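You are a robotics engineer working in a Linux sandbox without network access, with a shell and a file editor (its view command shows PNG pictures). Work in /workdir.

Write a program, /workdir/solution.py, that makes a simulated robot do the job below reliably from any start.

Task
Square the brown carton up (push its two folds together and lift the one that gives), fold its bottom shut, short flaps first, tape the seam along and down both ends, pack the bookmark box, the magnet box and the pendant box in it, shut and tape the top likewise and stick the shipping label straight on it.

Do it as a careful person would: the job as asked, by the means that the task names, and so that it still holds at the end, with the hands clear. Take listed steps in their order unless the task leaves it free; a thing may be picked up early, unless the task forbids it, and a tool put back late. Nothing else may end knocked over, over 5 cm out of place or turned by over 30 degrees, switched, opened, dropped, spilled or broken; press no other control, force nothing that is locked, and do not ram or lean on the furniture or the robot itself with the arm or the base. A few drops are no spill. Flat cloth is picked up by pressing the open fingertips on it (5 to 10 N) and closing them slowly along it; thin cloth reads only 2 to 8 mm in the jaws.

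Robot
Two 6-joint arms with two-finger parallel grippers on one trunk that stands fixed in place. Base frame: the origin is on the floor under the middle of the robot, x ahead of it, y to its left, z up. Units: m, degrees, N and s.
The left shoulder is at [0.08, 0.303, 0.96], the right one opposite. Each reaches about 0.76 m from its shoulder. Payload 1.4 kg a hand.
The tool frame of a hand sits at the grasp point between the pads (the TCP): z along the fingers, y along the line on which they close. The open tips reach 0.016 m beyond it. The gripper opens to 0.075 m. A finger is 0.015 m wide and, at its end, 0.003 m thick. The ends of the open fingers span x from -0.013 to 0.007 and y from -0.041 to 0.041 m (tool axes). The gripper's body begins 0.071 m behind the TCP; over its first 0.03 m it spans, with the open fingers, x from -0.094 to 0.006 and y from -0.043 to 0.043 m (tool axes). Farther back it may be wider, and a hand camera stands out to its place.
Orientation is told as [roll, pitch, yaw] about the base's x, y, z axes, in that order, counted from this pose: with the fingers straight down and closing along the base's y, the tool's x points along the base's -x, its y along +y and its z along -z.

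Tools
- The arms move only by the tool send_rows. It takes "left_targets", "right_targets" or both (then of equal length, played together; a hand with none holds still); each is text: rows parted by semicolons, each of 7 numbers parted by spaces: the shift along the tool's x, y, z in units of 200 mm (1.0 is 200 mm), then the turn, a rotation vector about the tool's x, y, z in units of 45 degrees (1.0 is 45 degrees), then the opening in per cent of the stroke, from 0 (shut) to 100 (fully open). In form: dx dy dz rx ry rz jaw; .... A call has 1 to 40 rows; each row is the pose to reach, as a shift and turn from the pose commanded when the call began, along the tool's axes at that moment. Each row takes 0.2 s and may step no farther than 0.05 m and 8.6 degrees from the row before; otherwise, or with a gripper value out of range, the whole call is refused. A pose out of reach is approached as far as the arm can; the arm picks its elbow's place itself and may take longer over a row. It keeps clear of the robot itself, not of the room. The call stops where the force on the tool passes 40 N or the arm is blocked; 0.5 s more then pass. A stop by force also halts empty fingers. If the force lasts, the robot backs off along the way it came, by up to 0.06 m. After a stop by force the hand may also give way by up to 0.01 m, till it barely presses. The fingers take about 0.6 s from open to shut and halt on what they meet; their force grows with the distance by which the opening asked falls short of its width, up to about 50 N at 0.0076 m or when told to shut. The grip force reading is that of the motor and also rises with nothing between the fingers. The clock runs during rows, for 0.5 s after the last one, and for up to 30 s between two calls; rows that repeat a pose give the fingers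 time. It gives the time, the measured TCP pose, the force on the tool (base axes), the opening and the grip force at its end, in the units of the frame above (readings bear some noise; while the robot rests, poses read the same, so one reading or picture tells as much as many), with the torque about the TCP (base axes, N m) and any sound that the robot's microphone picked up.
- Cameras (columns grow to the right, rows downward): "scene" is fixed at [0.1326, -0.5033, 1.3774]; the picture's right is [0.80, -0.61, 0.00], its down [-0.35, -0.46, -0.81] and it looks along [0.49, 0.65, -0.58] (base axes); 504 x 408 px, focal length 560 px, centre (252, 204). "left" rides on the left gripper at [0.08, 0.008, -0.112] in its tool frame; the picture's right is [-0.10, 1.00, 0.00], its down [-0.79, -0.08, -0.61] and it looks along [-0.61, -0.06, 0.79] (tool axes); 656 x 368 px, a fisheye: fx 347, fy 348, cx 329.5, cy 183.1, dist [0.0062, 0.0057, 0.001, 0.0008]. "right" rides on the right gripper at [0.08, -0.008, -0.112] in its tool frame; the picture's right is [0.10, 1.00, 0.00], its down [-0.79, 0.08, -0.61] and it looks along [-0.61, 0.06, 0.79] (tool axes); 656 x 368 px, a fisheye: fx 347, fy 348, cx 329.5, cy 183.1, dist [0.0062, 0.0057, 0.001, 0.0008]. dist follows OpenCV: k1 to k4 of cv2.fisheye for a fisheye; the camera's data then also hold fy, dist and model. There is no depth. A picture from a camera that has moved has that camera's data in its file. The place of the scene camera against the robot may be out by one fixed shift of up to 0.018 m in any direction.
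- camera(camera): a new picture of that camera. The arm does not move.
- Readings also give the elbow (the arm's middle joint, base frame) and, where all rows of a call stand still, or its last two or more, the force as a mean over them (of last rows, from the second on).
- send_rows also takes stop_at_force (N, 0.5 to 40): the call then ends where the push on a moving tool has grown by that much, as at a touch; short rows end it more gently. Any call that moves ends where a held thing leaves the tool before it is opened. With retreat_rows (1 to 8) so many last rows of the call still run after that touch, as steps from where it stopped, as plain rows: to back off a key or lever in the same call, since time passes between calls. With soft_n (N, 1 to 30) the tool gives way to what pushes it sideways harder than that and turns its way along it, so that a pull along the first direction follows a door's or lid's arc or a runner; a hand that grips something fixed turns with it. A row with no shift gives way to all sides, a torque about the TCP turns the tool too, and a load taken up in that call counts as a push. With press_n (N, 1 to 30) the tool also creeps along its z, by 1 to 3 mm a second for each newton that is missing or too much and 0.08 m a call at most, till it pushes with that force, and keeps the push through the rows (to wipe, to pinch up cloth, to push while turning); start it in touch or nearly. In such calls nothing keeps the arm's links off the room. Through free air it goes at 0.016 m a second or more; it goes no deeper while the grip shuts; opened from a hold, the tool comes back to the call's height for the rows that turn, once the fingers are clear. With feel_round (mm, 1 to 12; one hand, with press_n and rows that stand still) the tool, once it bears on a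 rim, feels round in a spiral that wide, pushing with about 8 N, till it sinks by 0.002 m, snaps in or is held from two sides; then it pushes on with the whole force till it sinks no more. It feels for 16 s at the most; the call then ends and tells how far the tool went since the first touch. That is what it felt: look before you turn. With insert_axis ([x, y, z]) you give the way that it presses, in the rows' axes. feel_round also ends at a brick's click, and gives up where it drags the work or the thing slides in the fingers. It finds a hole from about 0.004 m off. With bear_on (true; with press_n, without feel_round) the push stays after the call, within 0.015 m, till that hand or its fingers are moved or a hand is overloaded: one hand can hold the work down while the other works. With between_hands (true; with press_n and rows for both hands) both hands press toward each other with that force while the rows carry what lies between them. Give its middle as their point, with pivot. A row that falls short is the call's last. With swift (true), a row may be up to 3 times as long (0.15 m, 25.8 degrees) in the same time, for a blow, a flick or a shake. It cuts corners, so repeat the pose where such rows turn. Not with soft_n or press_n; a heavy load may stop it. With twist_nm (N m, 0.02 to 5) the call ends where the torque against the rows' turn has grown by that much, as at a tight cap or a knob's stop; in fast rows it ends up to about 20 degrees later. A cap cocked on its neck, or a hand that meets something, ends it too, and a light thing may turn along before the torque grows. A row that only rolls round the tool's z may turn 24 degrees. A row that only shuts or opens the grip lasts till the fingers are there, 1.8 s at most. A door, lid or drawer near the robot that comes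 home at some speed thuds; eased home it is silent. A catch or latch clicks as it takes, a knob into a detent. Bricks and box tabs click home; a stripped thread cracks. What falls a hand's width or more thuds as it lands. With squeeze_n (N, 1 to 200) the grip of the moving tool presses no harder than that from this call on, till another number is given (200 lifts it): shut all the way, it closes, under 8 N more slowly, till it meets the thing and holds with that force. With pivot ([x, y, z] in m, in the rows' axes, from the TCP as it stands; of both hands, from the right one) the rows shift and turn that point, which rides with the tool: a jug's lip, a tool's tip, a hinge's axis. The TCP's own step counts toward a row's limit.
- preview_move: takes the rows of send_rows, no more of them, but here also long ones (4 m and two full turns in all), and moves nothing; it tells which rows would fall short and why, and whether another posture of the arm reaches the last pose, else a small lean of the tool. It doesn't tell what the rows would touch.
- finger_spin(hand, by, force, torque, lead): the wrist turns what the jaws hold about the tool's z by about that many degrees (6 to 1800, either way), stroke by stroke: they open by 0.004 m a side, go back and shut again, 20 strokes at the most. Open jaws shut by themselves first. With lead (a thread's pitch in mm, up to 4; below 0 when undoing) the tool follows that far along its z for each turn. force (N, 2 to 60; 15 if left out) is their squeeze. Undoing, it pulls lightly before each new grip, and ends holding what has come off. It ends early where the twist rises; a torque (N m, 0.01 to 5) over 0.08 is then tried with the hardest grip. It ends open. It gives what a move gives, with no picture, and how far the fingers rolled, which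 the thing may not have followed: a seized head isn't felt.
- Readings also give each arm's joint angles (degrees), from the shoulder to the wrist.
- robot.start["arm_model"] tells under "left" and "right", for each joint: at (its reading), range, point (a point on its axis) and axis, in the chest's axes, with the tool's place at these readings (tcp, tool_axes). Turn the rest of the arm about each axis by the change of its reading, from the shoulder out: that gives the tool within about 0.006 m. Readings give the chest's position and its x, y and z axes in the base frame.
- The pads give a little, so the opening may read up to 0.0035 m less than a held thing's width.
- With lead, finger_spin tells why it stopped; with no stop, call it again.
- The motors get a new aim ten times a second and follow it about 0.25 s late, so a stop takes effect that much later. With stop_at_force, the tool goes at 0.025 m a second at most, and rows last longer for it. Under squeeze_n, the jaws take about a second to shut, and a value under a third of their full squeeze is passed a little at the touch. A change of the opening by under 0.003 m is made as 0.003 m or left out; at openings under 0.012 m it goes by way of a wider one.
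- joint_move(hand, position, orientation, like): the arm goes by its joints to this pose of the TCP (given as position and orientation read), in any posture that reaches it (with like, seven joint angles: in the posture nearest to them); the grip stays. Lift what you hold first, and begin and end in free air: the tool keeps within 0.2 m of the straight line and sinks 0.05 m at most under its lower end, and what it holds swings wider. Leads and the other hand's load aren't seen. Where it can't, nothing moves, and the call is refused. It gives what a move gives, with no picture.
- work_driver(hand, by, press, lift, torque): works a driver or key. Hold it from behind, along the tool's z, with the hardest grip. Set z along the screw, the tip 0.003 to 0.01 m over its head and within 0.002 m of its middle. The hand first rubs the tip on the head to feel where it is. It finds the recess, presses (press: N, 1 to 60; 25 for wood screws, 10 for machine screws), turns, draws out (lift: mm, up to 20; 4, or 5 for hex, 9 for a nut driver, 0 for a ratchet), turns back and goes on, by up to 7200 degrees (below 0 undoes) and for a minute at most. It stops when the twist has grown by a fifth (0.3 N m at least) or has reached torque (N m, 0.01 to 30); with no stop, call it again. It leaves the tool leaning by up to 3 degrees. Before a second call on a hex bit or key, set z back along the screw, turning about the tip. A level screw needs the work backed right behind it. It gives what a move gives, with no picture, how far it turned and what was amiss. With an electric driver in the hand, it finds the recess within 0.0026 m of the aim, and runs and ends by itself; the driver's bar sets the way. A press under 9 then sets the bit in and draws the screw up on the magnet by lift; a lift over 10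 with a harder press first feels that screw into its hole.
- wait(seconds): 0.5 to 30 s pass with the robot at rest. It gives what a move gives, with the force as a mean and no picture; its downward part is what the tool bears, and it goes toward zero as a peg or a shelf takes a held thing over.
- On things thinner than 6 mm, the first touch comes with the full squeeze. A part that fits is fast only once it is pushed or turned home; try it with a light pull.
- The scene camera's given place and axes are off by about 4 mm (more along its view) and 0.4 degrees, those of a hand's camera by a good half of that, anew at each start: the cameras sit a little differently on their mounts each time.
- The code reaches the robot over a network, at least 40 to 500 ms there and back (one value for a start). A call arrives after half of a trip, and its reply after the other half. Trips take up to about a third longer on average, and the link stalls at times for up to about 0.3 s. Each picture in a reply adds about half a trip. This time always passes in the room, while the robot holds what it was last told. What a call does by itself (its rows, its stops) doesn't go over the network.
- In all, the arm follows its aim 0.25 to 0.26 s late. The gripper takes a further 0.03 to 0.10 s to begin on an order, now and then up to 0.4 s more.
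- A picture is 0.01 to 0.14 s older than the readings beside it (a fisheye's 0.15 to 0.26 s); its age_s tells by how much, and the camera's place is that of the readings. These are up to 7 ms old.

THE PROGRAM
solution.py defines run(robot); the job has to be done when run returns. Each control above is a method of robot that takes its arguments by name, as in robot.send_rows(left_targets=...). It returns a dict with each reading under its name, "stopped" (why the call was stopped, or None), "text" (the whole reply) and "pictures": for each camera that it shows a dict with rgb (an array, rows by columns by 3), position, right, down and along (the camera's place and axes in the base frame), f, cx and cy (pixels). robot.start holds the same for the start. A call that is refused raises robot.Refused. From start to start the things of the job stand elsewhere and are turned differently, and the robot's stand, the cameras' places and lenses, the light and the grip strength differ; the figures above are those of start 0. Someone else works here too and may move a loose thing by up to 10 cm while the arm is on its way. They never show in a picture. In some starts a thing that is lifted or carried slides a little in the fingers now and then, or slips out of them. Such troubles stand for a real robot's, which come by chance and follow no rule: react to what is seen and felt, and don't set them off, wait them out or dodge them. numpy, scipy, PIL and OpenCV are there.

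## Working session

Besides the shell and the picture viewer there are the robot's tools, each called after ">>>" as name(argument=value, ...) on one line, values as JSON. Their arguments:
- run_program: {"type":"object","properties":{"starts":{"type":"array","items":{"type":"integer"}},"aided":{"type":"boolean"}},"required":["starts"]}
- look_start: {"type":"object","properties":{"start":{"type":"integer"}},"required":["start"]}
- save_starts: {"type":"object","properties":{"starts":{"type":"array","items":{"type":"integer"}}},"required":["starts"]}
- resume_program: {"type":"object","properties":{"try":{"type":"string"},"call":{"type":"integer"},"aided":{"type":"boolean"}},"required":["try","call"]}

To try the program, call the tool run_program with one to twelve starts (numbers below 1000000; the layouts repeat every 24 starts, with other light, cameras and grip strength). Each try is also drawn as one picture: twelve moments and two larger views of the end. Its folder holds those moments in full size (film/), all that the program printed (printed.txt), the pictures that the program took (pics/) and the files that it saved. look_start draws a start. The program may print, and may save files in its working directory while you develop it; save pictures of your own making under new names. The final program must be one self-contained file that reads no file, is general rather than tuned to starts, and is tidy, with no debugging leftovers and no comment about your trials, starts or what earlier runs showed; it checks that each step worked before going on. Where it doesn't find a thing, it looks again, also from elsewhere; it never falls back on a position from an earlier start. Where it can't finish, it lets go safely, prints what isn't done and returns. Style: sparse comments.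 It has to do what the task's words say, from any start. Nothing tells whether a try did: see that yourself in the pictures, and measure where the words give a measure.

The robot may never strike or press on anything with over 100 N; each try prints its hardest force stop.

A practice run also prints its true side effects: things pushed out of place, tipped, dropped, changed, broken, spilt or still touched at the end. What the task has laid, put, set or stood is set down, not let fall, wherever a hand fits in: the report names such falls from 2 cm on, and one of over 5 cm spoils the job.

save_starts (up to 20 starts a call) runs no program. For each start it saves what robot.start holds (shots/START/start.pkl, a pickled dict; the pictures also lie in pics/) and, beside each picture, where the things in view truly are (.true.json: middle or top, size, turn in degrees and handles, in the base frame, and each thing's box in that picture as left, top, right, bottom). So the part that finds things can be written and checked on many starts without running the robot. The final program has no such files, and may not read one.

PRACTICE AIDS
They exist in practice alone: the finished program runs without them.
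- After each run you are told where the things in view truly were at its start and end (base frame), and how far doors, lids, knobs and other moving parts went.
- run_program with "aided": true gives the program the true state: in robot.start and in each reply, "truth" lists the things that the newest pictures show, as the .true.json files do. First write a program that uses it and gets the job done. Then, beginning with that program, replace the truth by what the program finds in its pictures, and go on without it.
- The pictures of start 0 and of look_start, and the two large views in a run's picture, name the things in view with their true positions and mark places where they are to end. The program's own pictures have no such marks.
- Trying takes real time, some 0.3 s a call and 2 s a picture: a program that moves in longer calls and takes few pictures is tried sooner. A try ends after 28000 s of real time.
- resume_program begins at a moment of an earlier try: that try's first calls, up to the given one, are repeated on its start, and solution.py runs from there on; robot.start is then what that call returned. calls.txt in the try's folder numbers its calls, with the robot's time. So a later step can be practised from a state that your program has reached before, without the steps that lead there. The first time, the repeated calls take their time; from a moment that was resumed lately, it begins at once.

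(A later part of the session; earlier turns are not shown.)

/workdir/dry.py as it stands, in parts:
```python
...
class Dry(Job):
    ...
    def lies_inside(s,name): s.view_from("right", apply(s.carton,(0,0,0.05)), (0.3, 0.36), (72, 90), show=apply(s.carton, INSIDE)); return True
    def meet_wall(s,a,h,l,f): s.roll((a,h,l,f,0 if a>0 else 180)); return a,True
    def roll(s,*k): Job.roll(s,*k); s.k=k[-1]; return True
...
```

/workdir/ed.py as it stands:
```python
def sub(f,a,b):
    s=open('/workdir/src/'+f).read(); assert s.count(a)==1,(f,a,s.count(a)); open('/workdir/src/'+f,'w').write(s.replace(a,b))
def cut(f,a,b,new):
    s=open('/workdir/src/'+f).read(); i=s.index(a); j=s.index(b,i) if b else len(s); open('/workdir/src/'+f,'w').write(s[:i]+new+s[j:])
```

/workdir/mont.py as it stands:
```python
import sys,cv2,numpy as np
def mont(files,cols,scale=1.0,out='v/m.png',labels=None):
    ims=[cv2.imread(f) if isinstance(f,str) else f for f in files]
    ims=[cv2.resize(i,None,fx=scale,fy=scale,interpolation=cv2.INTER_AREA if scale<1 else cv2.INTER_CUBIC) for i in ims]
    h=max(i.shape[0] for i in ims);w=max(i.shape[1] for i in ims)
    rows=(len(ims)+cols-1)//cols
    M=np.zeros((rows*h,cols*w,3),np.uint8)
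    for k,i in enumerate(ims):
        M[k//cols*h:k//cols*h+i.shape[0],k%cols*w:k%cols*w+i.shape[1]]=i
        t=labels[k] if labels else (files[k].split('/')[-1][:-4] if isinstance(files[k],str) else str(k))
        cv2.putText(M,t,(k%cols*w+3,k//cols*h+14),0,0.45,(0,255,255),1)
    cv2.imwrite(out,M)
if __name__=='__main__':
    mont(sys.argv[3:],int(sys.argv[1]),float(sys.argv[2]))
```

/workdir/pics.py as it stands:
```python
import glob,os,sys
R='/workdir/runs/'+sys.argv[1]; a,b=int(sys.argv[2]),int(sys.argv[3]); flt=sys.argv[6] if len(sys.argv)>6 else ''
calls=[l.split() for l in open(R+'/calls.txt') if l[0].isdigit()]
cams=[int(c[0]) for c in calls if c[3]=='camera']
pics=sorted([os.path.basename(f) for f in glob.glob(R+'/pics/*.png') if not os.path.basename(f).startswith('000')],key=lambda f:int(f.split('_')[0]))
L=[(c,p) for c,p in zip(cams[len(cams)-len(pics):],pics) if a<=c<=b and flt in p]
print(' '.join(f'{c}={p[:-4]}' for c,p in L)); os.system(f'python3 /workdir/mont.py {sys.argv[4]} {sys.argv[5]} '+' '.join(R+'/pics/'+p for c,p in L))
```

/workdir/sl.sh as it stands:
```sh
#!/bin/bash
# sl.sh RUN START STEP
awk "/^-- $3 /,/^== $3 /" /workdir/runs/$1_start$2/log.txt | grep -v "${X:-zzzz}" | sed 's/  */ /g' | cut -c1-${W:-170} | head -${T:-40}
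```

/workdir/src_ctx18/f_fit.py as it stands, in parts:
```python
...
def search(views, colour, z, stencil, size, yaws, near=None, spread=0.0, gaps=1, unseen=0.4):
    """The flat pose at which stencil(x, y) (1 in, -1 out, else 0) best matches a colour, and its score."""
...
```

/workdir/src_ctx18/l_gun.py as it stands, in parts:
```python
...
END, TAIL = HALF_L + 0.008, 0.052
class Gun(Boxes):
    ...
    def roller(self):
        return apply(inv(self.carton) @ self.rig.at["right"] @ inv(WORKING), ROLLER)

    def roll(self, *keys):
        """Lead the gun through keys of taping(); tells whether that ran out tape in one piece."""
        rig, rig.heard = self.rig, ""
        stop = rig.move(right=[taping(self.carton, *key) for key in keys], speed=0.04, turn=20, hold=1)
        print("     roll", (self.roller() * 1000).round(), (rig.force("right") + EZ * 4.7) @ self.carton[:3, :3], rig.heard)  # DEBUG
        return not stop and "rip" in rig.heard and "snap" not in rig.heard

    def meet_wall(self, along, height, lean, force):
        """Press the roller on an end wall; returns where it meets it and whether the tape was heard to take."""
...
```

```bash
cd /workdir && cat src/l_gun.py
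```

```text
# ---------------------------------------------------------------- the tape gun

GUN_JAW = 0.05
END, TAIL = HALF_L + 0.008, 0.052


class Gun(Boxes):
    def gun_spot(self, keep_out):
        """A place and a turn in which the gun can be set down with one grasp and taken with the other."""
        blocks, home = self.blocks("gun"), self.gun_home
        spots = [flat_pose(home[0, 3] + x, home[1, 3] + y, yaw) for x in np.arange(-0.2, 0.081, 0.02)
                 for y in np.arange(-0.12, 0.061, 0.02) for yaw in range(40, 111, 7)]

        def score(G):
            balls = placed(G, GUN_BALLS)
            holds = [up(G @ grasp, z) for grasp in (TURNING, WORKING) for z in (0, 0.08)]
            return min(room("right", *holds) * 0.002, beside(balls, blocks + keep_out), self.on_table(balls[6:]) - 0.029, 0.022
                       ) - 0.03 * abs(G[1, 3] - home[1, 3]) - 0.01 * abs(G[0, 3] - home[0, 3])

        G, value = first_good(spots, score, 1)
        if value < 0:
            raise Failed("there is no room to turn the tape gun")
        return G

    def locate_gun(self, H):
        self.gun = self.inspect(find_gun, self.gun, "tape gun", "right", H, apply(self.gun, (-0.04, -0.01, 0.045)), STROKE,
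                                apply(self.gun, np.vstack(GUN_RED)))

    def can_grasp(self, G, grasp):
        return G[2, 2] > 0.9 and self.slack("right", [G @ grasp, up(G @ grasp, 0.06)], self.blocks("gun"), GUN_JAW) > 0.004

    def take_gun(self, grasp):
        """Tells whether the gun is in the hand, which then stands a little above its place."""
        rig = self.rig
        self.locate_gun(self.gun @ grasp)
        G = self.gun
        if not self.can_grasp(G, grasp):
            return False
        self.travel("right", up(G @ grasp, 0.06), jaw=GUN_JAW)
        if not rig.move(right=up(G @ grasp, 0.002), speed=0.05, hold=1, options=GENTLY):
            if 0.017 < rig.grip("right", 200) < 0.026:
                self.gun, self.carried = None, ("right", "gun", G, grasp)
                rig.look("right")  # DEBUG
                self.load["right"] = placed(inv(grasp), GUN_BALLS)
                rig.move(right=[bearing_gun(up(G, z), grasp) for z in (0.003, 0.04)], speed=0.05, hold=1)
                return True
        rig.release("right", GUN_JAW)
        rig.move(right=up(G @ grasp, 0.08))
        return False

    def put_gun(self, G):
        rig, grasp = self.rig, self.carried[-1]
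        self.travel("right", bearing_gun(up(G, 0.04), grasp))
        rig.move(right=[bearing_gun(up(G, 0.002), grasp), up(G @ grasp, 0.002)], speed=0.04, hold=1)
        rig.release("right", GUN_JAW)
        self.gun, self.load["right"], self.carried = G, None, None
        rig.move(right=up(rig.cmd["right"], 0.08))

    def turn_gun(self, G):
        """Bring the gun to this pose on the table, in stages if no one grasp does it, and see that it lies there."""
        def stage(now):
            turn = wrap(heading(now[:3, 0]) - heading(G[:3, 0]))
            holds = [grasp for grasp in GUN_GRASPS if self.can_grasp(now, grasp)]
            goals = [G @ flat_pose(0, 0, turn * s, 0) for s in (0, 0.25, 0.5, 0.75)]
            return next(((goal, grasp) for goal in goals for grasp in holds if self.can_grasp(goal, grasp)), None)

        def handy(S, share=1.0, turns=(0,)):
            return (self.on_table(S[:3, 3]) > 0.08 and S[1, 3] > min(self.gun[1, 3], G[1, 3]) - 0.01 and stage(S)
                    and all(stage(blend(self.gun, S, share) @ flat_pose(0, 0, a, 0)) for a in turns))

        for _ in range(10):
            if self.gun[2, 2] < 0.9:
                self.locate_gun(by_handle(self.gun_turned, 0, 1, 0))
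                if self.gun[2, 2] < -0.9:
                    self.right_gun()
                elif self.gun[2, 2] < 0.9:
                    self.tip_gun()
                continue
            off, plan = gap(self.gun, G), stage(self.gun)
            if off[0] < 0.02 and off[1] < 7:
                return
            if plan is None:
                self.drag_gun(lambda S: handy(S, 0.65, (-12, 12)), lambda S: gap(S, G)[0] < off[0] - 0.08, handy)
            elif self.take_gun(plan[1]):
                self.put_gun(plan[0])
                self.locate_gun(self.gun @ plan[1])
        raise Failed("the tape gun cannot be moved")

    def drag_gun(self, *tests):
        face = OVERTURNED if self.gun[2, 2] < 0 else np.eye(4)
        before, balls = self.gun @ face, placed(face, GUN_BALLS)
        plan = next(filter(None, (self.drag_plan(before, HUB, balls, self.blocks("gun"), test) for test in tests)), None)
        if plan is None:
            raise Failed("the tape gun lies out of reach")
        hand, press, goal = plan
        self.locate_gun(before @ press)
        if np.all(np.less(gap(before, self.gun @ face), (0.02, 20))):
            self.drag(self.gun @ face, goal, {hand: press}, 11)
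            self.gun = goal @ face
            self.locate_gun(goal @ press)

    def plan_righting(self):
        """The hand's poses for lifting the overturned gun and for laying it down, and the place for that."""
        G, blocks, middle = self.gun, self.blocks("gun"), apply(self.station, (0.3, -0.05, 0))
        goals = [flat_pose(*middle[:2] + (x, y), yaw) for yaw in sorted(range(-120, 240, 30), key=lambda yaw: abs(yaw - 50))
                 for x in (0.1, 0.05, 0.15, 0) for y in (0, -0.05, 0.05, -0.1)]
        goals = [S for S in goals if min(beside(placed(S, GUN_BALLS), blocks), self.on_table(placed(S, GUN_BALLS[6:])) - 0.03) > 0.02]

        def fits(way):
            return self.slack("right", [up(T, z) for T in way for z in (0, 0.04)], blocks, GUN_JAW) > 0.006

        tilts = (0, 25, -25, 50, -50)
        for turn, pull, low, high, side in itertools.product((0, -35, 35, -70, 70), (0, 0.5, 1), tilts, tilts, (1, -1)):
            A, B = by_handle(G, 0, side, low), by_handle(G @ flat_pose(0, 0, turn, 0), 90, side, high)
            B[:2, 3] = A[:2, 3] + pull * (middle - A[:3, 3])[:2]
            rising = [A, up(blend(A, B, 0.4), 0.08), B]
            for S, last in itertools.product(goals, (0, 25, -25)) if fits(rising) else ():
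                sinking = [by_handle(S, angle, -side, tilt) for angle, tilt in np.linspace((60, 30 - high), (0, last), 5)]
                if fits(sinking):
                    print("   righting", err(G, None), err(S, None), pull, low, high, side, last)  # DEBUG
                    return rising, sinking, S
        return None

    def right_gun(self):
        """Lift the overturned gun loosely by its handle's end, so that it swings nose down, and lay it on its other side."""
        plan, far = self.plan_righting(), gap(self.gun @ OVERTURNED, rest_pose("right"))[0]
        if plan is None:
            return self.drag_gun(lambda S: self.on_table(S[:3, 3]) > 0.08 and gap(S, rest_pose("right"))[0] < far - 0.04)
        rig, (rising, sinking, goal) = self.rig, plan
        self.travel("right", up(rising[0], 0.05), jaw=GUN_JAW)
        if not rig.move(right=rising[0], speed=0.05, hold=1, options=GENTLY) and 0.017 < rig.grip("right", 9) < 0.026:
            grasp = inv(upended(goal, 60)) @ sinking[0]
            self.gun, self.carried, self.load["right"] = None, ("right", "gun", goal, grasp), placed(inv(grasp), GUN_BALLS)
            rig.move(right=rising[1:] + [up(rising[-1], 0.04)], speed=0.05, hold=5)
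            rig.grip("right", 200)
            self.travel("right", bearing_gun(up(upended(goal, 60), 0.04), grasp))
            rig.move(right=sinking[0], speed=0.04)
            rig.grip("right", 9)
            rig.move(right=sinking[1:], speed=0.05, hold=1)
            self.gun, self.carried, self.load["right"] = goal, None, None
        rig.release("right", GUN_JAW)
        rig.move(right=up(rig.cmd["right"], 0.05))
        self.locate_gun(rig.cmd["right"])

    def tip_gun(self):
        """Lay the gun that stands on its edge onto its plate, or onto its hub if only that side is free."""
        G, blocks = self.gun, self.blocks("gun")

        def way(side, hand, bearing, tilt, face):
            point, push = apply(G, (*HUB[:2], 0.029 + 0.024 * side)) + EZ * 0.04, -side * G[:3, 2]
            R = pressing(point, bearing, tilt, face)[:3, :3]
            keys = ((-0.03, 0.05), (-0.03, -0.02), (-0.014, -0.02), (0.035, 0.015), (0.08, 0.015), (0.08, 0.05))
            return [tip_at(point + push * s + EZ * z, R) for s, z in keys]

        def score(option):
            fallen = placed(G, GUN_BALLS) * (1, 1, 0, 1) + (*(-0.07 * option[0] * G[:2, 2]), TABLE + 0.029, 0)
            poses = way(*option)
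            return min(beside(fallen, blocks) + 0.01, self.on_table(fallen[6:]), self.slack(option[1], poses, blocks),
                       self.slack(option[1], poses[:2], gun_blocks(G)))

        option, value = first_good(list(itertools.product((1, -1), ("right", "left"), range(0, 360, 30), (10, 35, 55), (1, -1))), score, 0.01)
        print("   tipping", option, value)  # DEBUG
        if value < -0.02:
            raise Failed("the tape gun stands out of reach")
        hand, poses = option[1], way(*option)
        self.rest(other(hand))
        self.travel(hand, poses[0], jaw=0.0)
        self.rig.move(speed=0.04, **{hand: poses[1:]})
        self.gun = self.hunt(find_gun, "tape gun", apply(poses[-2], TIP) - EZ * 0.06)

    def hold_gun(self):
        for _ in range(4):
            if not self.can_grasp(self.gun, WORKING):
                self.turn_gun(self.gun_turned)
            if self.take_gun(WORKING):
                return
        raise Failed("the tape gun cannot be taken")

    def steadying_for(self, C, deck):
        """The gun's lean for the left end wall, and two poses for the left hand clear of it: one waiting, one holding."""
        sweeps, blocks = {}, self.blocks("carton")
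        for lean in (56, 62, 68, 74, 80, 86):
            guns = [rolling(C, a, deck + z, lean) for a, z in ((-0.1, 0.012), (-0.13, 0), (-0.125, -TAIL), (-0.14, -TAIL))]
            body = np.vstack([placed(G, GUN_BALLS) for G in guns])
            if min(self.slack("right", [G @ WORKING for G in guns], blocks, 0.022), beside(body, blocks)) > 0.006:
                sweeps[lean] = np.vstack([body] + [arm_balls("right", self.rig.corrected("right", G @ WORKING, -1), 0.022) for G in guns])
        if not sweeps:
            raise Failed("the tape gun does not reach the carton's left end")
        top, dice = [Block(up(C, deck / 2), (0.114, 0.079, deck / 2))], np.random.default_rng(0)
        low, high = vec(-0.06, -0.055, -70, 35, -120), vec(0.05, -0.03, 20, 80, 60)

        def score(style):
            poses = [steadying(C, deck + z, style) for z in (0, 0.025)]
            worst = min(room("left", *poses) * 0.001 - 0.01, beside(arm_balls("left", poses[0], 0), top) - 0.004)
            if worst < 0:
                return worst - 0.1, 0
            balls = arm_balls("left", self.rig.corrected("left", up(poses[0], 0.01), -1), 0)
            return max((min(apart(balls, sweep), 0.05) - 0.0003 * abs(lean - 68), lean) for lean, sweep in sweeps.items())

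        style = max(dice.uniform(low, high, (200, 5)), key=score)
        best = score(style)
        for size in np.geomspace(0.1, 0.02, 150):
            trial = np.clip(style + (high - low) * dice.normal(0, size, 5), low, high)
            style, best = max((style, best), (trial, score(trial)), key=lambda pair: pair[1])
        print("   steadying", best, style)  # DEBUG
        if best[0] < 0.003:
            raise Failed("the left hand cannot steady the carton")
        waits = [arm_frames("left", vec(a, b, 85, 55, 90, 0))[-1] for a in (10, 0, -8, -15) for b in (-10, -25)]
        aside = first_good(waits, lambda T: self.slack("left", [T], blocks, partner=sweeps[best[1]]), 0.04)[0]
        return best[1], aside, style

    def roller(self):
        return apply(inv(self.carton) @ self.rig.at["right"] @ inv(WORKING), ROLLER)

    def roll(self, *keys):
        """Lead the gun through keys of taping(); tells whether that ran out tape in one piece."""
        rig, rig.heard = self.rig, ""
        stop = rig.move(right=[taping(self.carton, *key) for key in keys], speed=0.04, turn=20, hold=1)
        print("     roll", (self.roller() * 1000).round(), (rig.force("right") + EZ * 4.7) @ self.carton[:3, :3], rig.heard)  # DEBUG
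        return not stop and "rip" in rig.heard and "snap" not in rig.heard

    def meet_wall(self, along, height, lean, force):
        """Press the roller on an end wall; returns where it meets it and whether the tape was heard to take."""
        takes = False
        for _ in range(3):
            takes |= self.roll((along, height, lean, force, 0 if along > 0 else 180))
            before, along = along, self.roller()[0]
            if abs(along - before) < 0.004:
                break
        return along, takes

    def first_half(self, deck, C):
        """Up the right end wall and along the seam, while the left hand keeps the flaps down."""
        rig, axle = self.rig, deck + 0.012
        self.travel("right", taping(C, END + 0.04, deck - TAIL + 0.01, 0))
        self.travel("left", astride(C, deck + 0.08), jaw=STROKE)
        self.snapshot("left")  # DEBUG
        rig.move(left=astride(C, deck + 0.02), speed=0.05)
        rig.move(left=[astride(C, deck + 0.005), astride(C, deck, 13)], speed=0.04, hold=1, jaw=0.044)
        self.snapshot("left"); self.rig.look("right"); print("    ", true_roller(self))  # DEBUG
        for across in (-0.007, -0.023, 0.009, -0.037, 0.023):
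            self.carton = C @ pose((0, across, 0))
            self.roll((END + 0.012, deck - TAIL, 0))
            wall, good = self.meet_wall(END, deck - TAIL, 0, 6)
            print("    ", true_roller(self))  # DEBUG
            if good:
                break
        self.carton = C @ pose((wall - END, across, 0))
        good = good and self.roll((END, deck - 0.005, 0, 6, 0), (END - 0.002, axle + 0.002, 0, 4.5, 15), (0.1, axle + 0.002, 0, 5, 70))
        if good and self.roller()[0] > 0.104:
            self.roll((0.106, axle + 0.016, 0), (0.098, axle + 0.012, 0), (0.098, axle, 0, 5))
        good = (good and self.roller()[0] < 0.105 and self.roll((0.09, axle, 0, 9), (0.01, axle, 0, 10))
                and abs(self.roller()[2] - axle + 0.004) < 0.016)
        print("    ", true_roller(self))  # DEBUG
        if not good:
            along, _, height = self.roller()
            self.roll((along + 0.012, height + 0.005, 0), (along + 0.02, deck + 0.1, 0))
        rig.move(left=[astride(C, deck + 0.005), astride(C, deck + 0.05, along=-0.11)], speed=0.08)
        return good

    def second_half(self, deck, C, lean, aside, style):
        """On along the seam and down the left end wall, where the left hand steadies the carton."""
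        rig, axle = self.rig, deck + 0.012
        self.bulk = ((0, 0, deck / 2), (HALF_L, HALF_W, deck / 2))
        self.travel("left", aside, jaw=0.0)
        good = self.roll((-0.04, axle, lean * 0.15, 9), (-0.075, axle, lean * 0.5, 8), (-0.09, axle, lean, 7))
        if good:
            level = min(deck, self.roller()[2] - 0.008)
            self.travel("left", steadying(C, deck + 0.025, style))
            rig.move(left=[steadying(C, deck + 0.002, style), steadying(C, deck, style, 12)], speed=0.04, hold=1)
            for wide in (0.008, 0.018):
                self.roll((-0.11, axle, lean, 6), (-END - wide, level + 0.007, lean, 4), (-END - wide / 2, level - 0.013, lean, 2, 180))
                wall = self.meet_wall(-END, level - 0.017, lean, 5)[0]
                if self.roller()[2] < level - 0.003:
                    break
            good = self.roller()[2] < level - 0.003 and self.roll((wall, level - TAIL, lean, 5.5, 180))
            self.roll((wall - 0.016, self.roller()[2], lean))
            rig.move(left=[steadying(C, deck + 0.002, style), steadying(C, deck + 0.018, style)], speed=0.06)
            self.travel("left", aside)
        self.roll((-0.138, max(self.roller()[2], deck - 0.01), lean), (-0.128, deck + 0.03, lean * 0.8),
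                  (-0.1, deck + 0.075, lean * 0.5), (-0.05, deck + 0.105, lean * 0.2))
        return good

    def tape(self, form):
        """One strip from wall to wall, torn off as the gun leaves; the carton takes the form only if that is whole."""
        self.hold_gun()
        C, deck = self.carton, form.height
        self.measure("left")
        if gap(C, self.carton)[0] < 0.02 and gap(C, self.carton)[1] < 7:
            self.carton = C
            plan = self.steadying_for(C, deck)
            good = self.first_half(deck, C) and self.second_half(deck, C, *plan)
            self.rig.look("scene"); print("   taped", good, angles())  # DEBUG
            self.set_carton(self.carton, form if good else AJAR[form])
        self.put_gun(self.gun_turned)
```

```bash
cd /workdir && T=200 W=120 ./sl.sh 095 54 5 | sed -n 34,66p; python3 pics.py 095_start54 310 336 3 0.8
```

```text
 steadying (0.0446, 86) [ -0.017 -0.053 -27.145 54.284 -43.727]
 true lat -4 (mine 1) tilt 88 (mine 90.3) handle lat 5 (mine -0) low 122
 roll [133. 1. 128.] [0.484 1.451 0.6 ] 
 roll [117. 1. 130.] [5.247 0.049 0.6 ] 
 roll [116. 2. 130.] [5.358 0.136 1.9 ] 
 true lat -9 (mine 2) tilt 88 (mine 90.5) handle lat -1 (mine 1) low 109
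 roll [134. 4. 130.] [-0.31 0.744 0.4 ] 
 roll [116. 2. 130.] [4.292 0.471 1.8 ] 
 roll [115. 3. 130.] [ 6.164 -0.67 0.8 ] 
 true lat -25 (mine 3) tilt 88 (mine 90.5) handle lat -17 (mine 1) low 109
 roll [133. 1. 129.] [ 0.893 -2.53 0.2 ] 
 roll [116. 3. 129.] [5.507 0.521 0.7 ] 
 roll [115. 3. 128.] [5.148 2.48 1. ] 
 true lat 7 (mine 3) tilt 88 (mine 90.5) handle lat 15 (mine 1) low 107
 roll [136. 4. 131.] [-0.781 1.811 0.9 ] 
 roll [114. 1. 130.] [4.354 0.161 2. ] 
 roll [113. 3. 129.] [ 5.941 0.769 -1.7 ] 
 true lat -39 (mine 3) tilt 88 (mine 90.5) handle lat -30 (mine 1) low 109
 roll [134. 1. 128.] [ 0.36 -0.347 0.8 ] 
 roll [115. 3. 129.] [5.755 1.699 1.5 ] 
 roll [114. 3. 129.] [6.028 2.269 1.1 ] 
 true lat 21 (mine 3) tilt 88 (mine 90.6) handle lat 30 (mine 1) low 109
 true lat 21 (mine 3) tilt 88 (mine 90.6) handle lat 30 (mine 1) low 109
 roll [142. 3. 284.] [-0.843 -0.298 -0.4 ] 
 taped False kb=53 fb=53 lb=89 lW=88 rb=89
 fit left [ 2.7 -12.9 -2. 0. -0.1] 0.67
 fit right [ -5.8 -10. 2.4 0. 0.4] 1.01
 tape left 0/14 [0.329 0.326 0.337 0.335]
 tape right 0/15 [0.334 0.334 0.345 0.345]
 travel off right None [0.005 0.193] [ 0. -0. -0.005]
 tape right 0/14 [0.334 0.237 0.282 0.34 ]
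 tape right 0/15 [0.356 0.354 0.337 0.368]
 travel off right None [0.006 1.107] [-0.004 -0.004 -0.002]
312=341_scene 315=344_scene 318=347_scene 321=350_scene 325=354_scene 326=355_scene 329=358_scene 336=365_left
```

View /workdir/v/m.png

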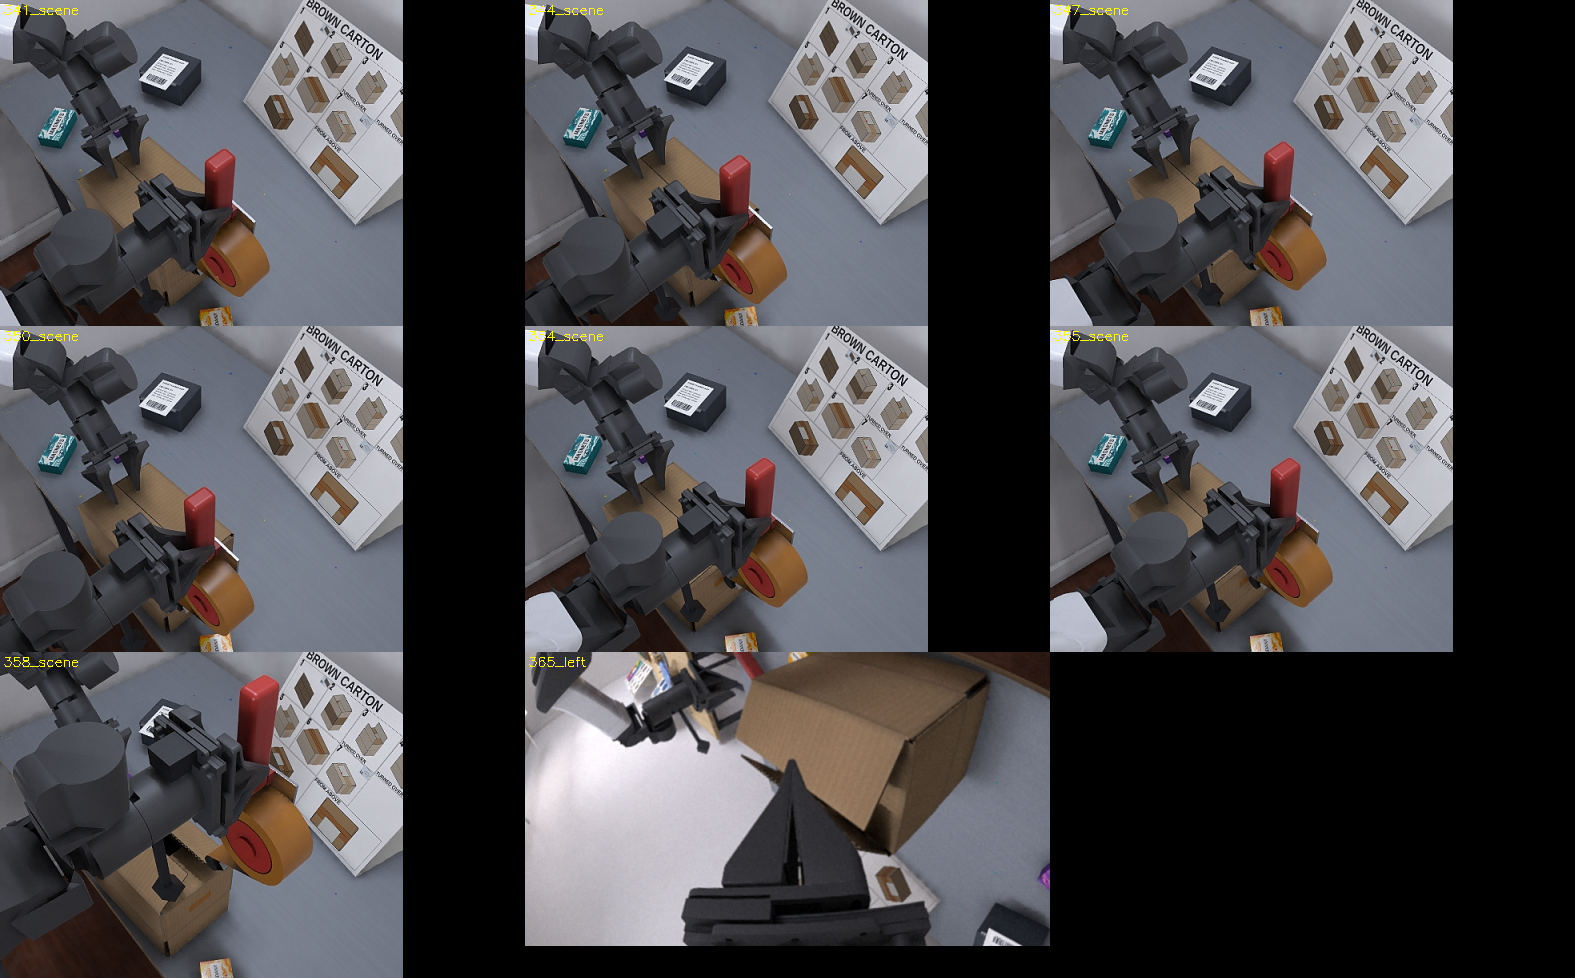

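```bash
cd /workdir && cat > fp.py <<'E'
import glob,re,numpy as np,sys
for f in sorted(glob.glob('runs/*_start*/log.txt')):
    if int(f[5:8])<int(sys.argv[1]): continue
    t=open(f).read()
    for m in re.finditer(r'(?s)steadying .*?(taped \w+|SLIPPED|\Z)',t):
        L=[re.sub(r'\s+',' ',l) for l in m[0].splitlines() if 'roll [' in l or 'true lat' in l]
        s='';k=0
        for l in L[1:]:
            if 'roll' in l:
                a,b=[np.array(x.split(),float) for x in re.findall(r'\[(.*?)\]',l)]
                if a[0]<108 or k>=3: break
                if a[0]<128: s+=' %d/%.1f%s'%(a[0],b[0],'R' if 'rip' in l else '')
                elif 'rip' in l: s+=' (R)'
            else:
                g=re.search(r'lat (\S+) .*tilt (\d+) .*low (\d+)',l); s+=' [lat %s t%s low %s]'%g.groups(); k+=1
        print(f[5:8],f[14:16],s,m[1][-5:])
E
python3 fp.py 83; sed -n '/^def rolling/,/^def by_handle/p' src/i_poses.py; grep -n "^ROLLER\|^WORKING\|^TURNING\|^GUN_GRASPS\|^GUN_WEIGHT\|^HUB" -A1 src/*.py | cut -c1-200
```

```text
083 32  113/4.2R 112/5.7  True
083 32  115/5.8 114/5.8 116/4.0 115/5.6 115/5.5 114/6.3 113/5.7 113/5.8 116/5.2 116/5.9 114/6.3 114/6.3 False
083 32  116/5.3 116/7.3 117/6.1R 116/4.7  True
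083 39  119/6.6R  True
083 43  120/5.4R  True
083 43  120/6.2R  True
083 48  117/6.4R 117/5.6  True
083 48  120/6.4 123/4.2 120/5.3 120/7.0 125/6.5 119/5.0 False
083 48  116/6.1 114/5.8 120/6.1R 115/3.4 False
083 48  120/6.2R  True
083 52  115/4.6R 114/5.4  True
083 52  119/5.8R False
083 53  125/6.6R  True
083 53  126/6.6R 126/4.4 False
083 58  121/4.2R  True
083 58  124/6.0R  True
086 39  116/6.7R 116/7.4 [lat 5 t92 low 46]  True
087 54  119/6.3R [lat 4 t91 low 117]  True
087 55  121/6.0R [lat 7 t91 low 120]  True
087 55  122/6.8R [lat 7 t91 low 48]  True
087 59  120/5.4R [lat 9 t91 low 120]  True
087 59  122/7.3R [lat 9 t91 low 44]  True
087 60  119/5.4R [lat 11 t91 low 122]  True
087 60  122/7.1R [lat 14 t91 low 45]  True
087 61  118/6.1R [lat 7 t92 low 119]  True
087 61  IPPED
087 73  117/6.0 117/4.3 [lat 11 t94 low 112] 117/5.2R 116/6.3 [lat -2 t95 low 114]  True
087 73  119/4.8R [lat 5 t92 low 44]  True
088 61  IPPED
088 61  120/6.8R [lat 7 t92 low 49]  True
094 54  117/6.0R 116/6.6 [lat -2 t91 low 116]  True
094 54  116/5.0R 115/6.8 [lat 14 t95 low 43]  True
094 57  119/4.1 [lat 2 t92 low 114] 119/5.0 [lat -13 t92 low 115] 119/5.9R [lat 18 t92 low 114]  True
094 57  113/5.2 110/6.0 [lat 43 t94 low 46] 113/4.7 111/6.1 [lat 27 t94 low 45] 112/3.6 109/6.9 [lat 56 t93 low 47]  True
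094 62  121/6.8R [lat -1 t91 low 123] False
094 62  121/6.4R [lat 4 t91 low 120]  True
094 62  123/7.0R [lat 13 t92 low 48]  True
094 63  116/5.0R 115/5.8 [lat -10 t91 low 116]  True
094 63  122/7.8R [lat -6 t92 low 44]  True
094 64  120/6.5R [lat -9 t91 low 115]  True
094 64  121/6.1R [lat -2 t91 low 45]  True
094 65  120/6.5R [lat -1 t91 low 113]  True
094 65  122/6.3R [lat 5 t91 low 41]  True
094 66  118/5.6R [lat 7 t93 low 116]  True
094 66  IPPED
094 66  118/6.0R [lat 12 t92 low 48]  True
094 71  122/6.5R [lat 1 t92 low 117]  True
095 54  118/5.1 [lat -1 t91 low 116] 119/5.0 [lat -19 t90 low 116] 118/2.8 [lat 11 t90 low 114] False
095 54  117/5.2 116/5.4 [lat -9 t88 low 109] 116/4.3 115/6.2 [lat -25 t88 low 109] 116/5.5 115/5.1 [lat 7 t88 low 107] False
095 54  IPPED
095 55  121/4.3R [lat 2 t91 low 115]  True
095 55  120/5.5R [lat 4 t91 low 43] False
095 71  118/6.1R [lat 4 t93 low 126]  True
095 71  117/5.5R 116/6.1 [lat 6 t90 low 0] 119/1.5 [lat -47 t80 low 14] False
095 71  119/6.0R [lat 4 t92 low 43]  True
def rolling(C, along, height, lean):
    """The gun with its roller's axle at this place over the seam, its handle leaning to the left."""
    u = C[:3, 0]
    x, y = u * sin(lean) - EZ * cos(lean), u * cos(lean) + EZ * sin(lean)
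    return tip_at(apply(C, (along, 0, height)), np.column_stack([x, y, np.cross(x, y)]), ROLLER)


def taping(C, along, height, lean, force=0.0, bearing=90.0):
    """The right hand's pose for it; bearing tells from where the roller presses: 0 right, 90 above, 180 left."""
    G = rolling(C, along, height, lean)
    return bearing_gun(G, WORKING, (-(C[:3, 0] * cos(bearing) + EZ * sin(bearing)) * force, apply(G, ROLLER)))


def box_balls(name):
    size = BOXES[name][1]
    r = size[2] / 2
    xs, ys = [np.linspace(-1, 1, math.ceil(s / r / 2) + 1) * (s / 2 - 0.7 * r) for s in size[:2]]
    return np.array([(x, y, r, r) for x in xs for y in ys])


def box_grasp(name, turn, lean, offset=0.0):
    """The hand in a box's frame; it leans toward its camera's side and grips that much off the middle."""
    tips = 0.008 if name == "bookmark" else 0.012
    height = tips + 0.016 * cos(lean) + max(0.008 * sin(lean), -0.013 * sin(lean))
    return flat_pose(0, 0, turn, 0) @ pose((offset, 0, height), aim(-EZ * cos(lean) - EX * sin(lean), EX))


def pressing(point, bearing, tilt, side):
    """Shut fingers with the long edge of their tip on a level face."""
    ahead = vec(cos(bearing), sin(bearing), 0)
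    return tip_at(point, aim(ahead * sin(tilt) - EZ * cos(tilt), side * np.cross(EZ, ahead)))


PACKING_OFFSET = 0.016
# Across the carton, the level set on, and the hand's tilt toward the robot, which lifts the wrist over the far flap.
SEATS = {"bookmark": (0.041, FLOOR, 18), "magnet": (-0.023, FLOOR, 0), "pendant": (-0.016, FLOOR + 0.032, 0)}


def packing_way(C, name, lean):
    """Poses of the right hand from above the flaps down to the box's seat; the heel goes in before the camera."""
    across, floor, tilt = SEATS[name]
    held = box_grasp(name, 0, lean, PACKING_OFFSET)
    reach = BOXES[name][1] / 2
    height = floor + held[2, 3] * cos(tilt) + 0.6 * reach[1] * sin(tilt) + 0.4 * reach[0] * abs(sin(lean + 7))
    height = max(height, 0.047 - 0.1 * sin(tilt))
    keys = ((0.03, 0.005, 0.235, 18), (0.03, 0.003, 0.17, 8), (0.03, 0, 0.115, tilt / 2), (0.014, across * 0.8, 0.09, tilt),
            (0.014, across, max(0.072, height + 0.008), tilt), (PACKING_OFFSET, across, height, tilt))
    return [C @ pose((a, b, z), rot(EX, t) @ box_grasp(name, 0, -7)[:3, :3]) for a, b, z, t in keys]


LABEL_PLACE, LABEL_JAW = vec(0, -0.029, SHUT.height), 0.036


def label_axes(side, twist, pitch, roll=0.0):
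    """The hand with its camera on either side; it twists within the pads' plane, so that the label only bends across."""
    return aim(EX * cos(pitch) - EZ * sin(pitch), side * EY) @ rot(EY, twist) @ rot(EZ, roll)


def peeling(label, side, twist, pitch, roll):
    """The left hand's poses: before the label's free end, on it, and on the way out and up."""
    keys = ((0.047, 0.012), (0.03, 0), (0, 0), (0.032, 0.005), (0.06, 0.052), (0.06, 0.124))
    return [label @ tip_at((0.015 - LABEL_HALF[0] - out, 0, FEEDER_TOP + height),
                           label_axes(side, twist, pitch, roll * (0.3 + out / 0.08)), (0, 0, 0.016)) for out, height in keys]


def laying(C, side, twist):
    """Its poses as it lays the label on the near flap, and as it leaves."""
    keys = ((-0.045, 0.11), (-0.043, 0.067), (-0.05, 0.042), (-0.057, 0.015), (-0.09, 0.022), (-0.14, 0.07))
    return [C @ pose(LABEL_PLACE + (along, 0, height), label_axes(side, twist, 20)) for along, height in keys]
src/g_things.py:107:HUB, OVERTURNED = vec(0.037, 0.0075, 0.055), pose((0, 0, 0.058), rot(EX, 180))
src/g_things.py-108-GUN_EDGES = np.vstack([circle(HUB, 0.038), cuboid((-0.152, -0.0285, 0.013), (-0.03, -0.0075, 0.045))])
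--
src/i_poses.py:119:GUN_WEIGHT, GUN_MASS, ROLLER = 4.7, vec(0.025, -0.005, 0.026), vec(0.1415, -0.0505, 0.029)
src/i_poses.py:120:TURNING = pose((-0.058, -0.018, 0.024), aim(EX * sin(25) - EZ * cos(25), -EX))
src/i_poses.py:121:WORKING = pose((-0.046, -0.018, 0.024), aim(-EZ, EX))
src/i_poses.py:122:GUN_GRASPS = [TURNING, WORKING] + [pose(TURNING[:3, 3], aim(EX * sin(a) - EZ * cos(a), side * EX))
src/i_poses.py-123-                                   for side, a in ((-1, 0), (-1, 40), (1, 20), (1, -15))]
```

```bash
cd /workdir && python3 - <<'E'
from ed import *
sub('l_gun.py','''            wall, good = self.meet_wall(END, deck - TAIL, 0, 6)
''','''            wall = self.meet_wall(END, deck - TAIL, 0, 6)
            good = self.roll((wall, deck - 0.03, 0, 6.5, 0))
''')
cut('l_gun.py','''        """Press the roller on an end wall; returns''','''    def first_half''','''        """Press the roller on an end wall; returns where it meets it."""
        for _ in range(3):
            self.roll((along, height, lean, force, 0 if along > 0 else 180))
            before, along = along, self.roller()[0]
            if abs(along - before) < 0.004:
                break
        return along

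''')
sub('l_gun.py','self.meet_wall(-END, level - 0.017, lean, 5)[0]','self.meet_wall(-END, level - 0.017, lean, 5)')
E
sed -i 's/return a,True/return a/' dry.py; python3 pics.py 095_start54 446 476 4 0.6; sed -n '/def travel/,/def view_carton/p' src/j_place.py
```

```text
450=483_right 453=486_right 456=489_right 459=492_right 462=495_right 466=500_left 469=503_left 472=506_left 475=509_left 476=510_scene
    def travel(self, hand, goal, jaw=None, extra=()):
        rig, load, blocks, stops = self.rig, self.load[hand], self.blocks() + list(extra), 0
        for attempt in range(5):
            way = free_way(hand, rig.cmd[hand], goal, blocks, self.partner(hand), load, rig.jaw[hand] if jaw is None else jaw, stops)
            stop = rig.move(speed=0.2 if load is None else 0.14, turn=40, jaw=jaw, **{hand: way})
            off = gap(rig.at[hand], goal)
            held_up = stop or off[0] > 0.035 or off[1] > 10
            if off[0] > 0.005 and load is None or held_up: print("  travel off", hand, stop, np.round(off, 3), (rig.at[hand] - goal)[:3, 3])  # DEBUG
            if not held_up and (off[0] < 0.008 or load is not None or attempt > stops):
                return
            rig.resync(hand)
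            if held_up:
                stops += 1
                steps = [shifted(rig.cmd[hand], 0.025 * unit(d)) for d in itertools.product((-1, 0, 1), (-1, 0, 1), (0, 1)) if any(d)]
                rig.move(speed=0.06, **{hand: max(steps, key=lambda T: self.slack(hand, [T], blocks, rig.jaw[hand], self.partner(hand)))})
        raise Failed(f"the {hand} arm does not get through")

    def rest(self, *hands):
        for h in hands:
            if max(gap(self.rig.cmd[h], rest_pose(h))) > 0.01:
                self.travel(h, rest_pose(h), jaw=0.0)

    def back_off(self):
        rig = self.rig
        rig.resync(*HANDS)
        rig.move(speed=0.06, **{h: up(rig.at[h], 0.04) for h in HANDS})

    def snapshot(self, hand):
        self.rig.wait(0.5)
        return self.rig.look(hand)

    def view_from(self, hand, target, distances=(0.22, 0.3), elevations=(50, 90), near=None, avoid=(), extra=(), show=None, side=EZ):
        """A picture of a point from its given side, in a posture close to near and far from the pictures in avoid."""
        blocks, partner = self.blocks() + list(extra), self.partner(hand)
        q = solve_arm(hand, self.rig.cmd[hand] if near is None else near)[0]

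        def cost(T):
            eye = apply(T, CAMERA)
            return (np.abs(solve_arm(hand, T)[0] - q).max() + 600 * max(0, 0.52 - unit(eye - target) @ side)
                    + (0 if show is None else 250 * (1 - in_sight(T, show)))
                    + sum(1500 * max(0, 0.15 - norm(eye - v.T[:3, 3])) for v in avoid))

        for T in sorted(viewpoints(hand, target, distances, elevations, 4000, 0 if show is None else 32), key=cost):
            if self.slack(hand, [T], blocks, partner=partner) > 0.02:
                self.travel(hand, T, jaw=0.0, extra=extra)
                return [self.snapshot(hand)]
        return []

    def seek(self, finder, name, hand, target, views=(), **where):
        """Run a finder on the given pictures, then on new ones from further places."""
        views = list(views)
        found = finder(views) if views else None
        for attempt in range(4):
            if found is not None:
                return found
            if attempt == 2:
                where.update(distances=(0.3, 0.45), elevations=(35, 90))
            views += self.view_from(hand, target, avoid=views, **where)
            found = finder(views[-1:]) if views else None
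            if found is None and attempt:
                found = finder(views + [self.rig.look("scene")])
        if found is None:
            raise Failed(f"the {name} is not to be seen")
        return found

    def hunt(self, finder, name, near, views=(), extra=()):
        """Like seek, but all over the table, beginning near a point."""
        views = list(views)
        spots = [apply(self.edge, (x, y, 0)) for x in (0.1, 0.3) for y in (-0.42, -0.14, 0.14, 0.36)]
        spots = [near] + sorted(spots, key=lambda spot: norm(spot - near))
        found = finder(views) if views else None
        while found is None and spots:
            spot = spots.pop(0)
            hand = HANDS[int(spot[1] < 0)]
            self.rest(other(hand))
            new = self.view_from(hand, spot, (0.28, 0.42), (42, 90), extra=extra)
            views += new
            found = finder(new) if new else None
            found = finder(views) if found is None and len(views) > 1 else found
        if found is None:
            raise Failed(f"the {name} is not to be seen")
        return found

    def inspect(self, finder, old, name, hand, grasp, target, jaw, show=None):
        """Find a thing anew from close by, if possible with the hand already turned for its grasp."""
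        T, views = tip_at(target, grasp[:3, :3], (-0.03, 0, 0.105)), []
        if unit(apply(T, CAMERA) - target)[2] > 0.65 and self.slack(hand, [T], self.blocks(), jaw, self.partner(hand)) > 0.012:
            self.travel(hand, T, jaw=jaw)
            views = [self.snapshot(hand)]
        try:
            return self.seek(lambda views: finder(views, old), name, hand, target, views, near=up(grasp, 0.08), show=show)
        except Failed:
            return self.hunt(finder, name, target)

    def set_carton(self, T, form):
        self.carton, self.form = T, form
        self.bulk = ((0, 0, form.half[2]), form.half + 0.003)

    def view_carton(self, hand, finder):
```

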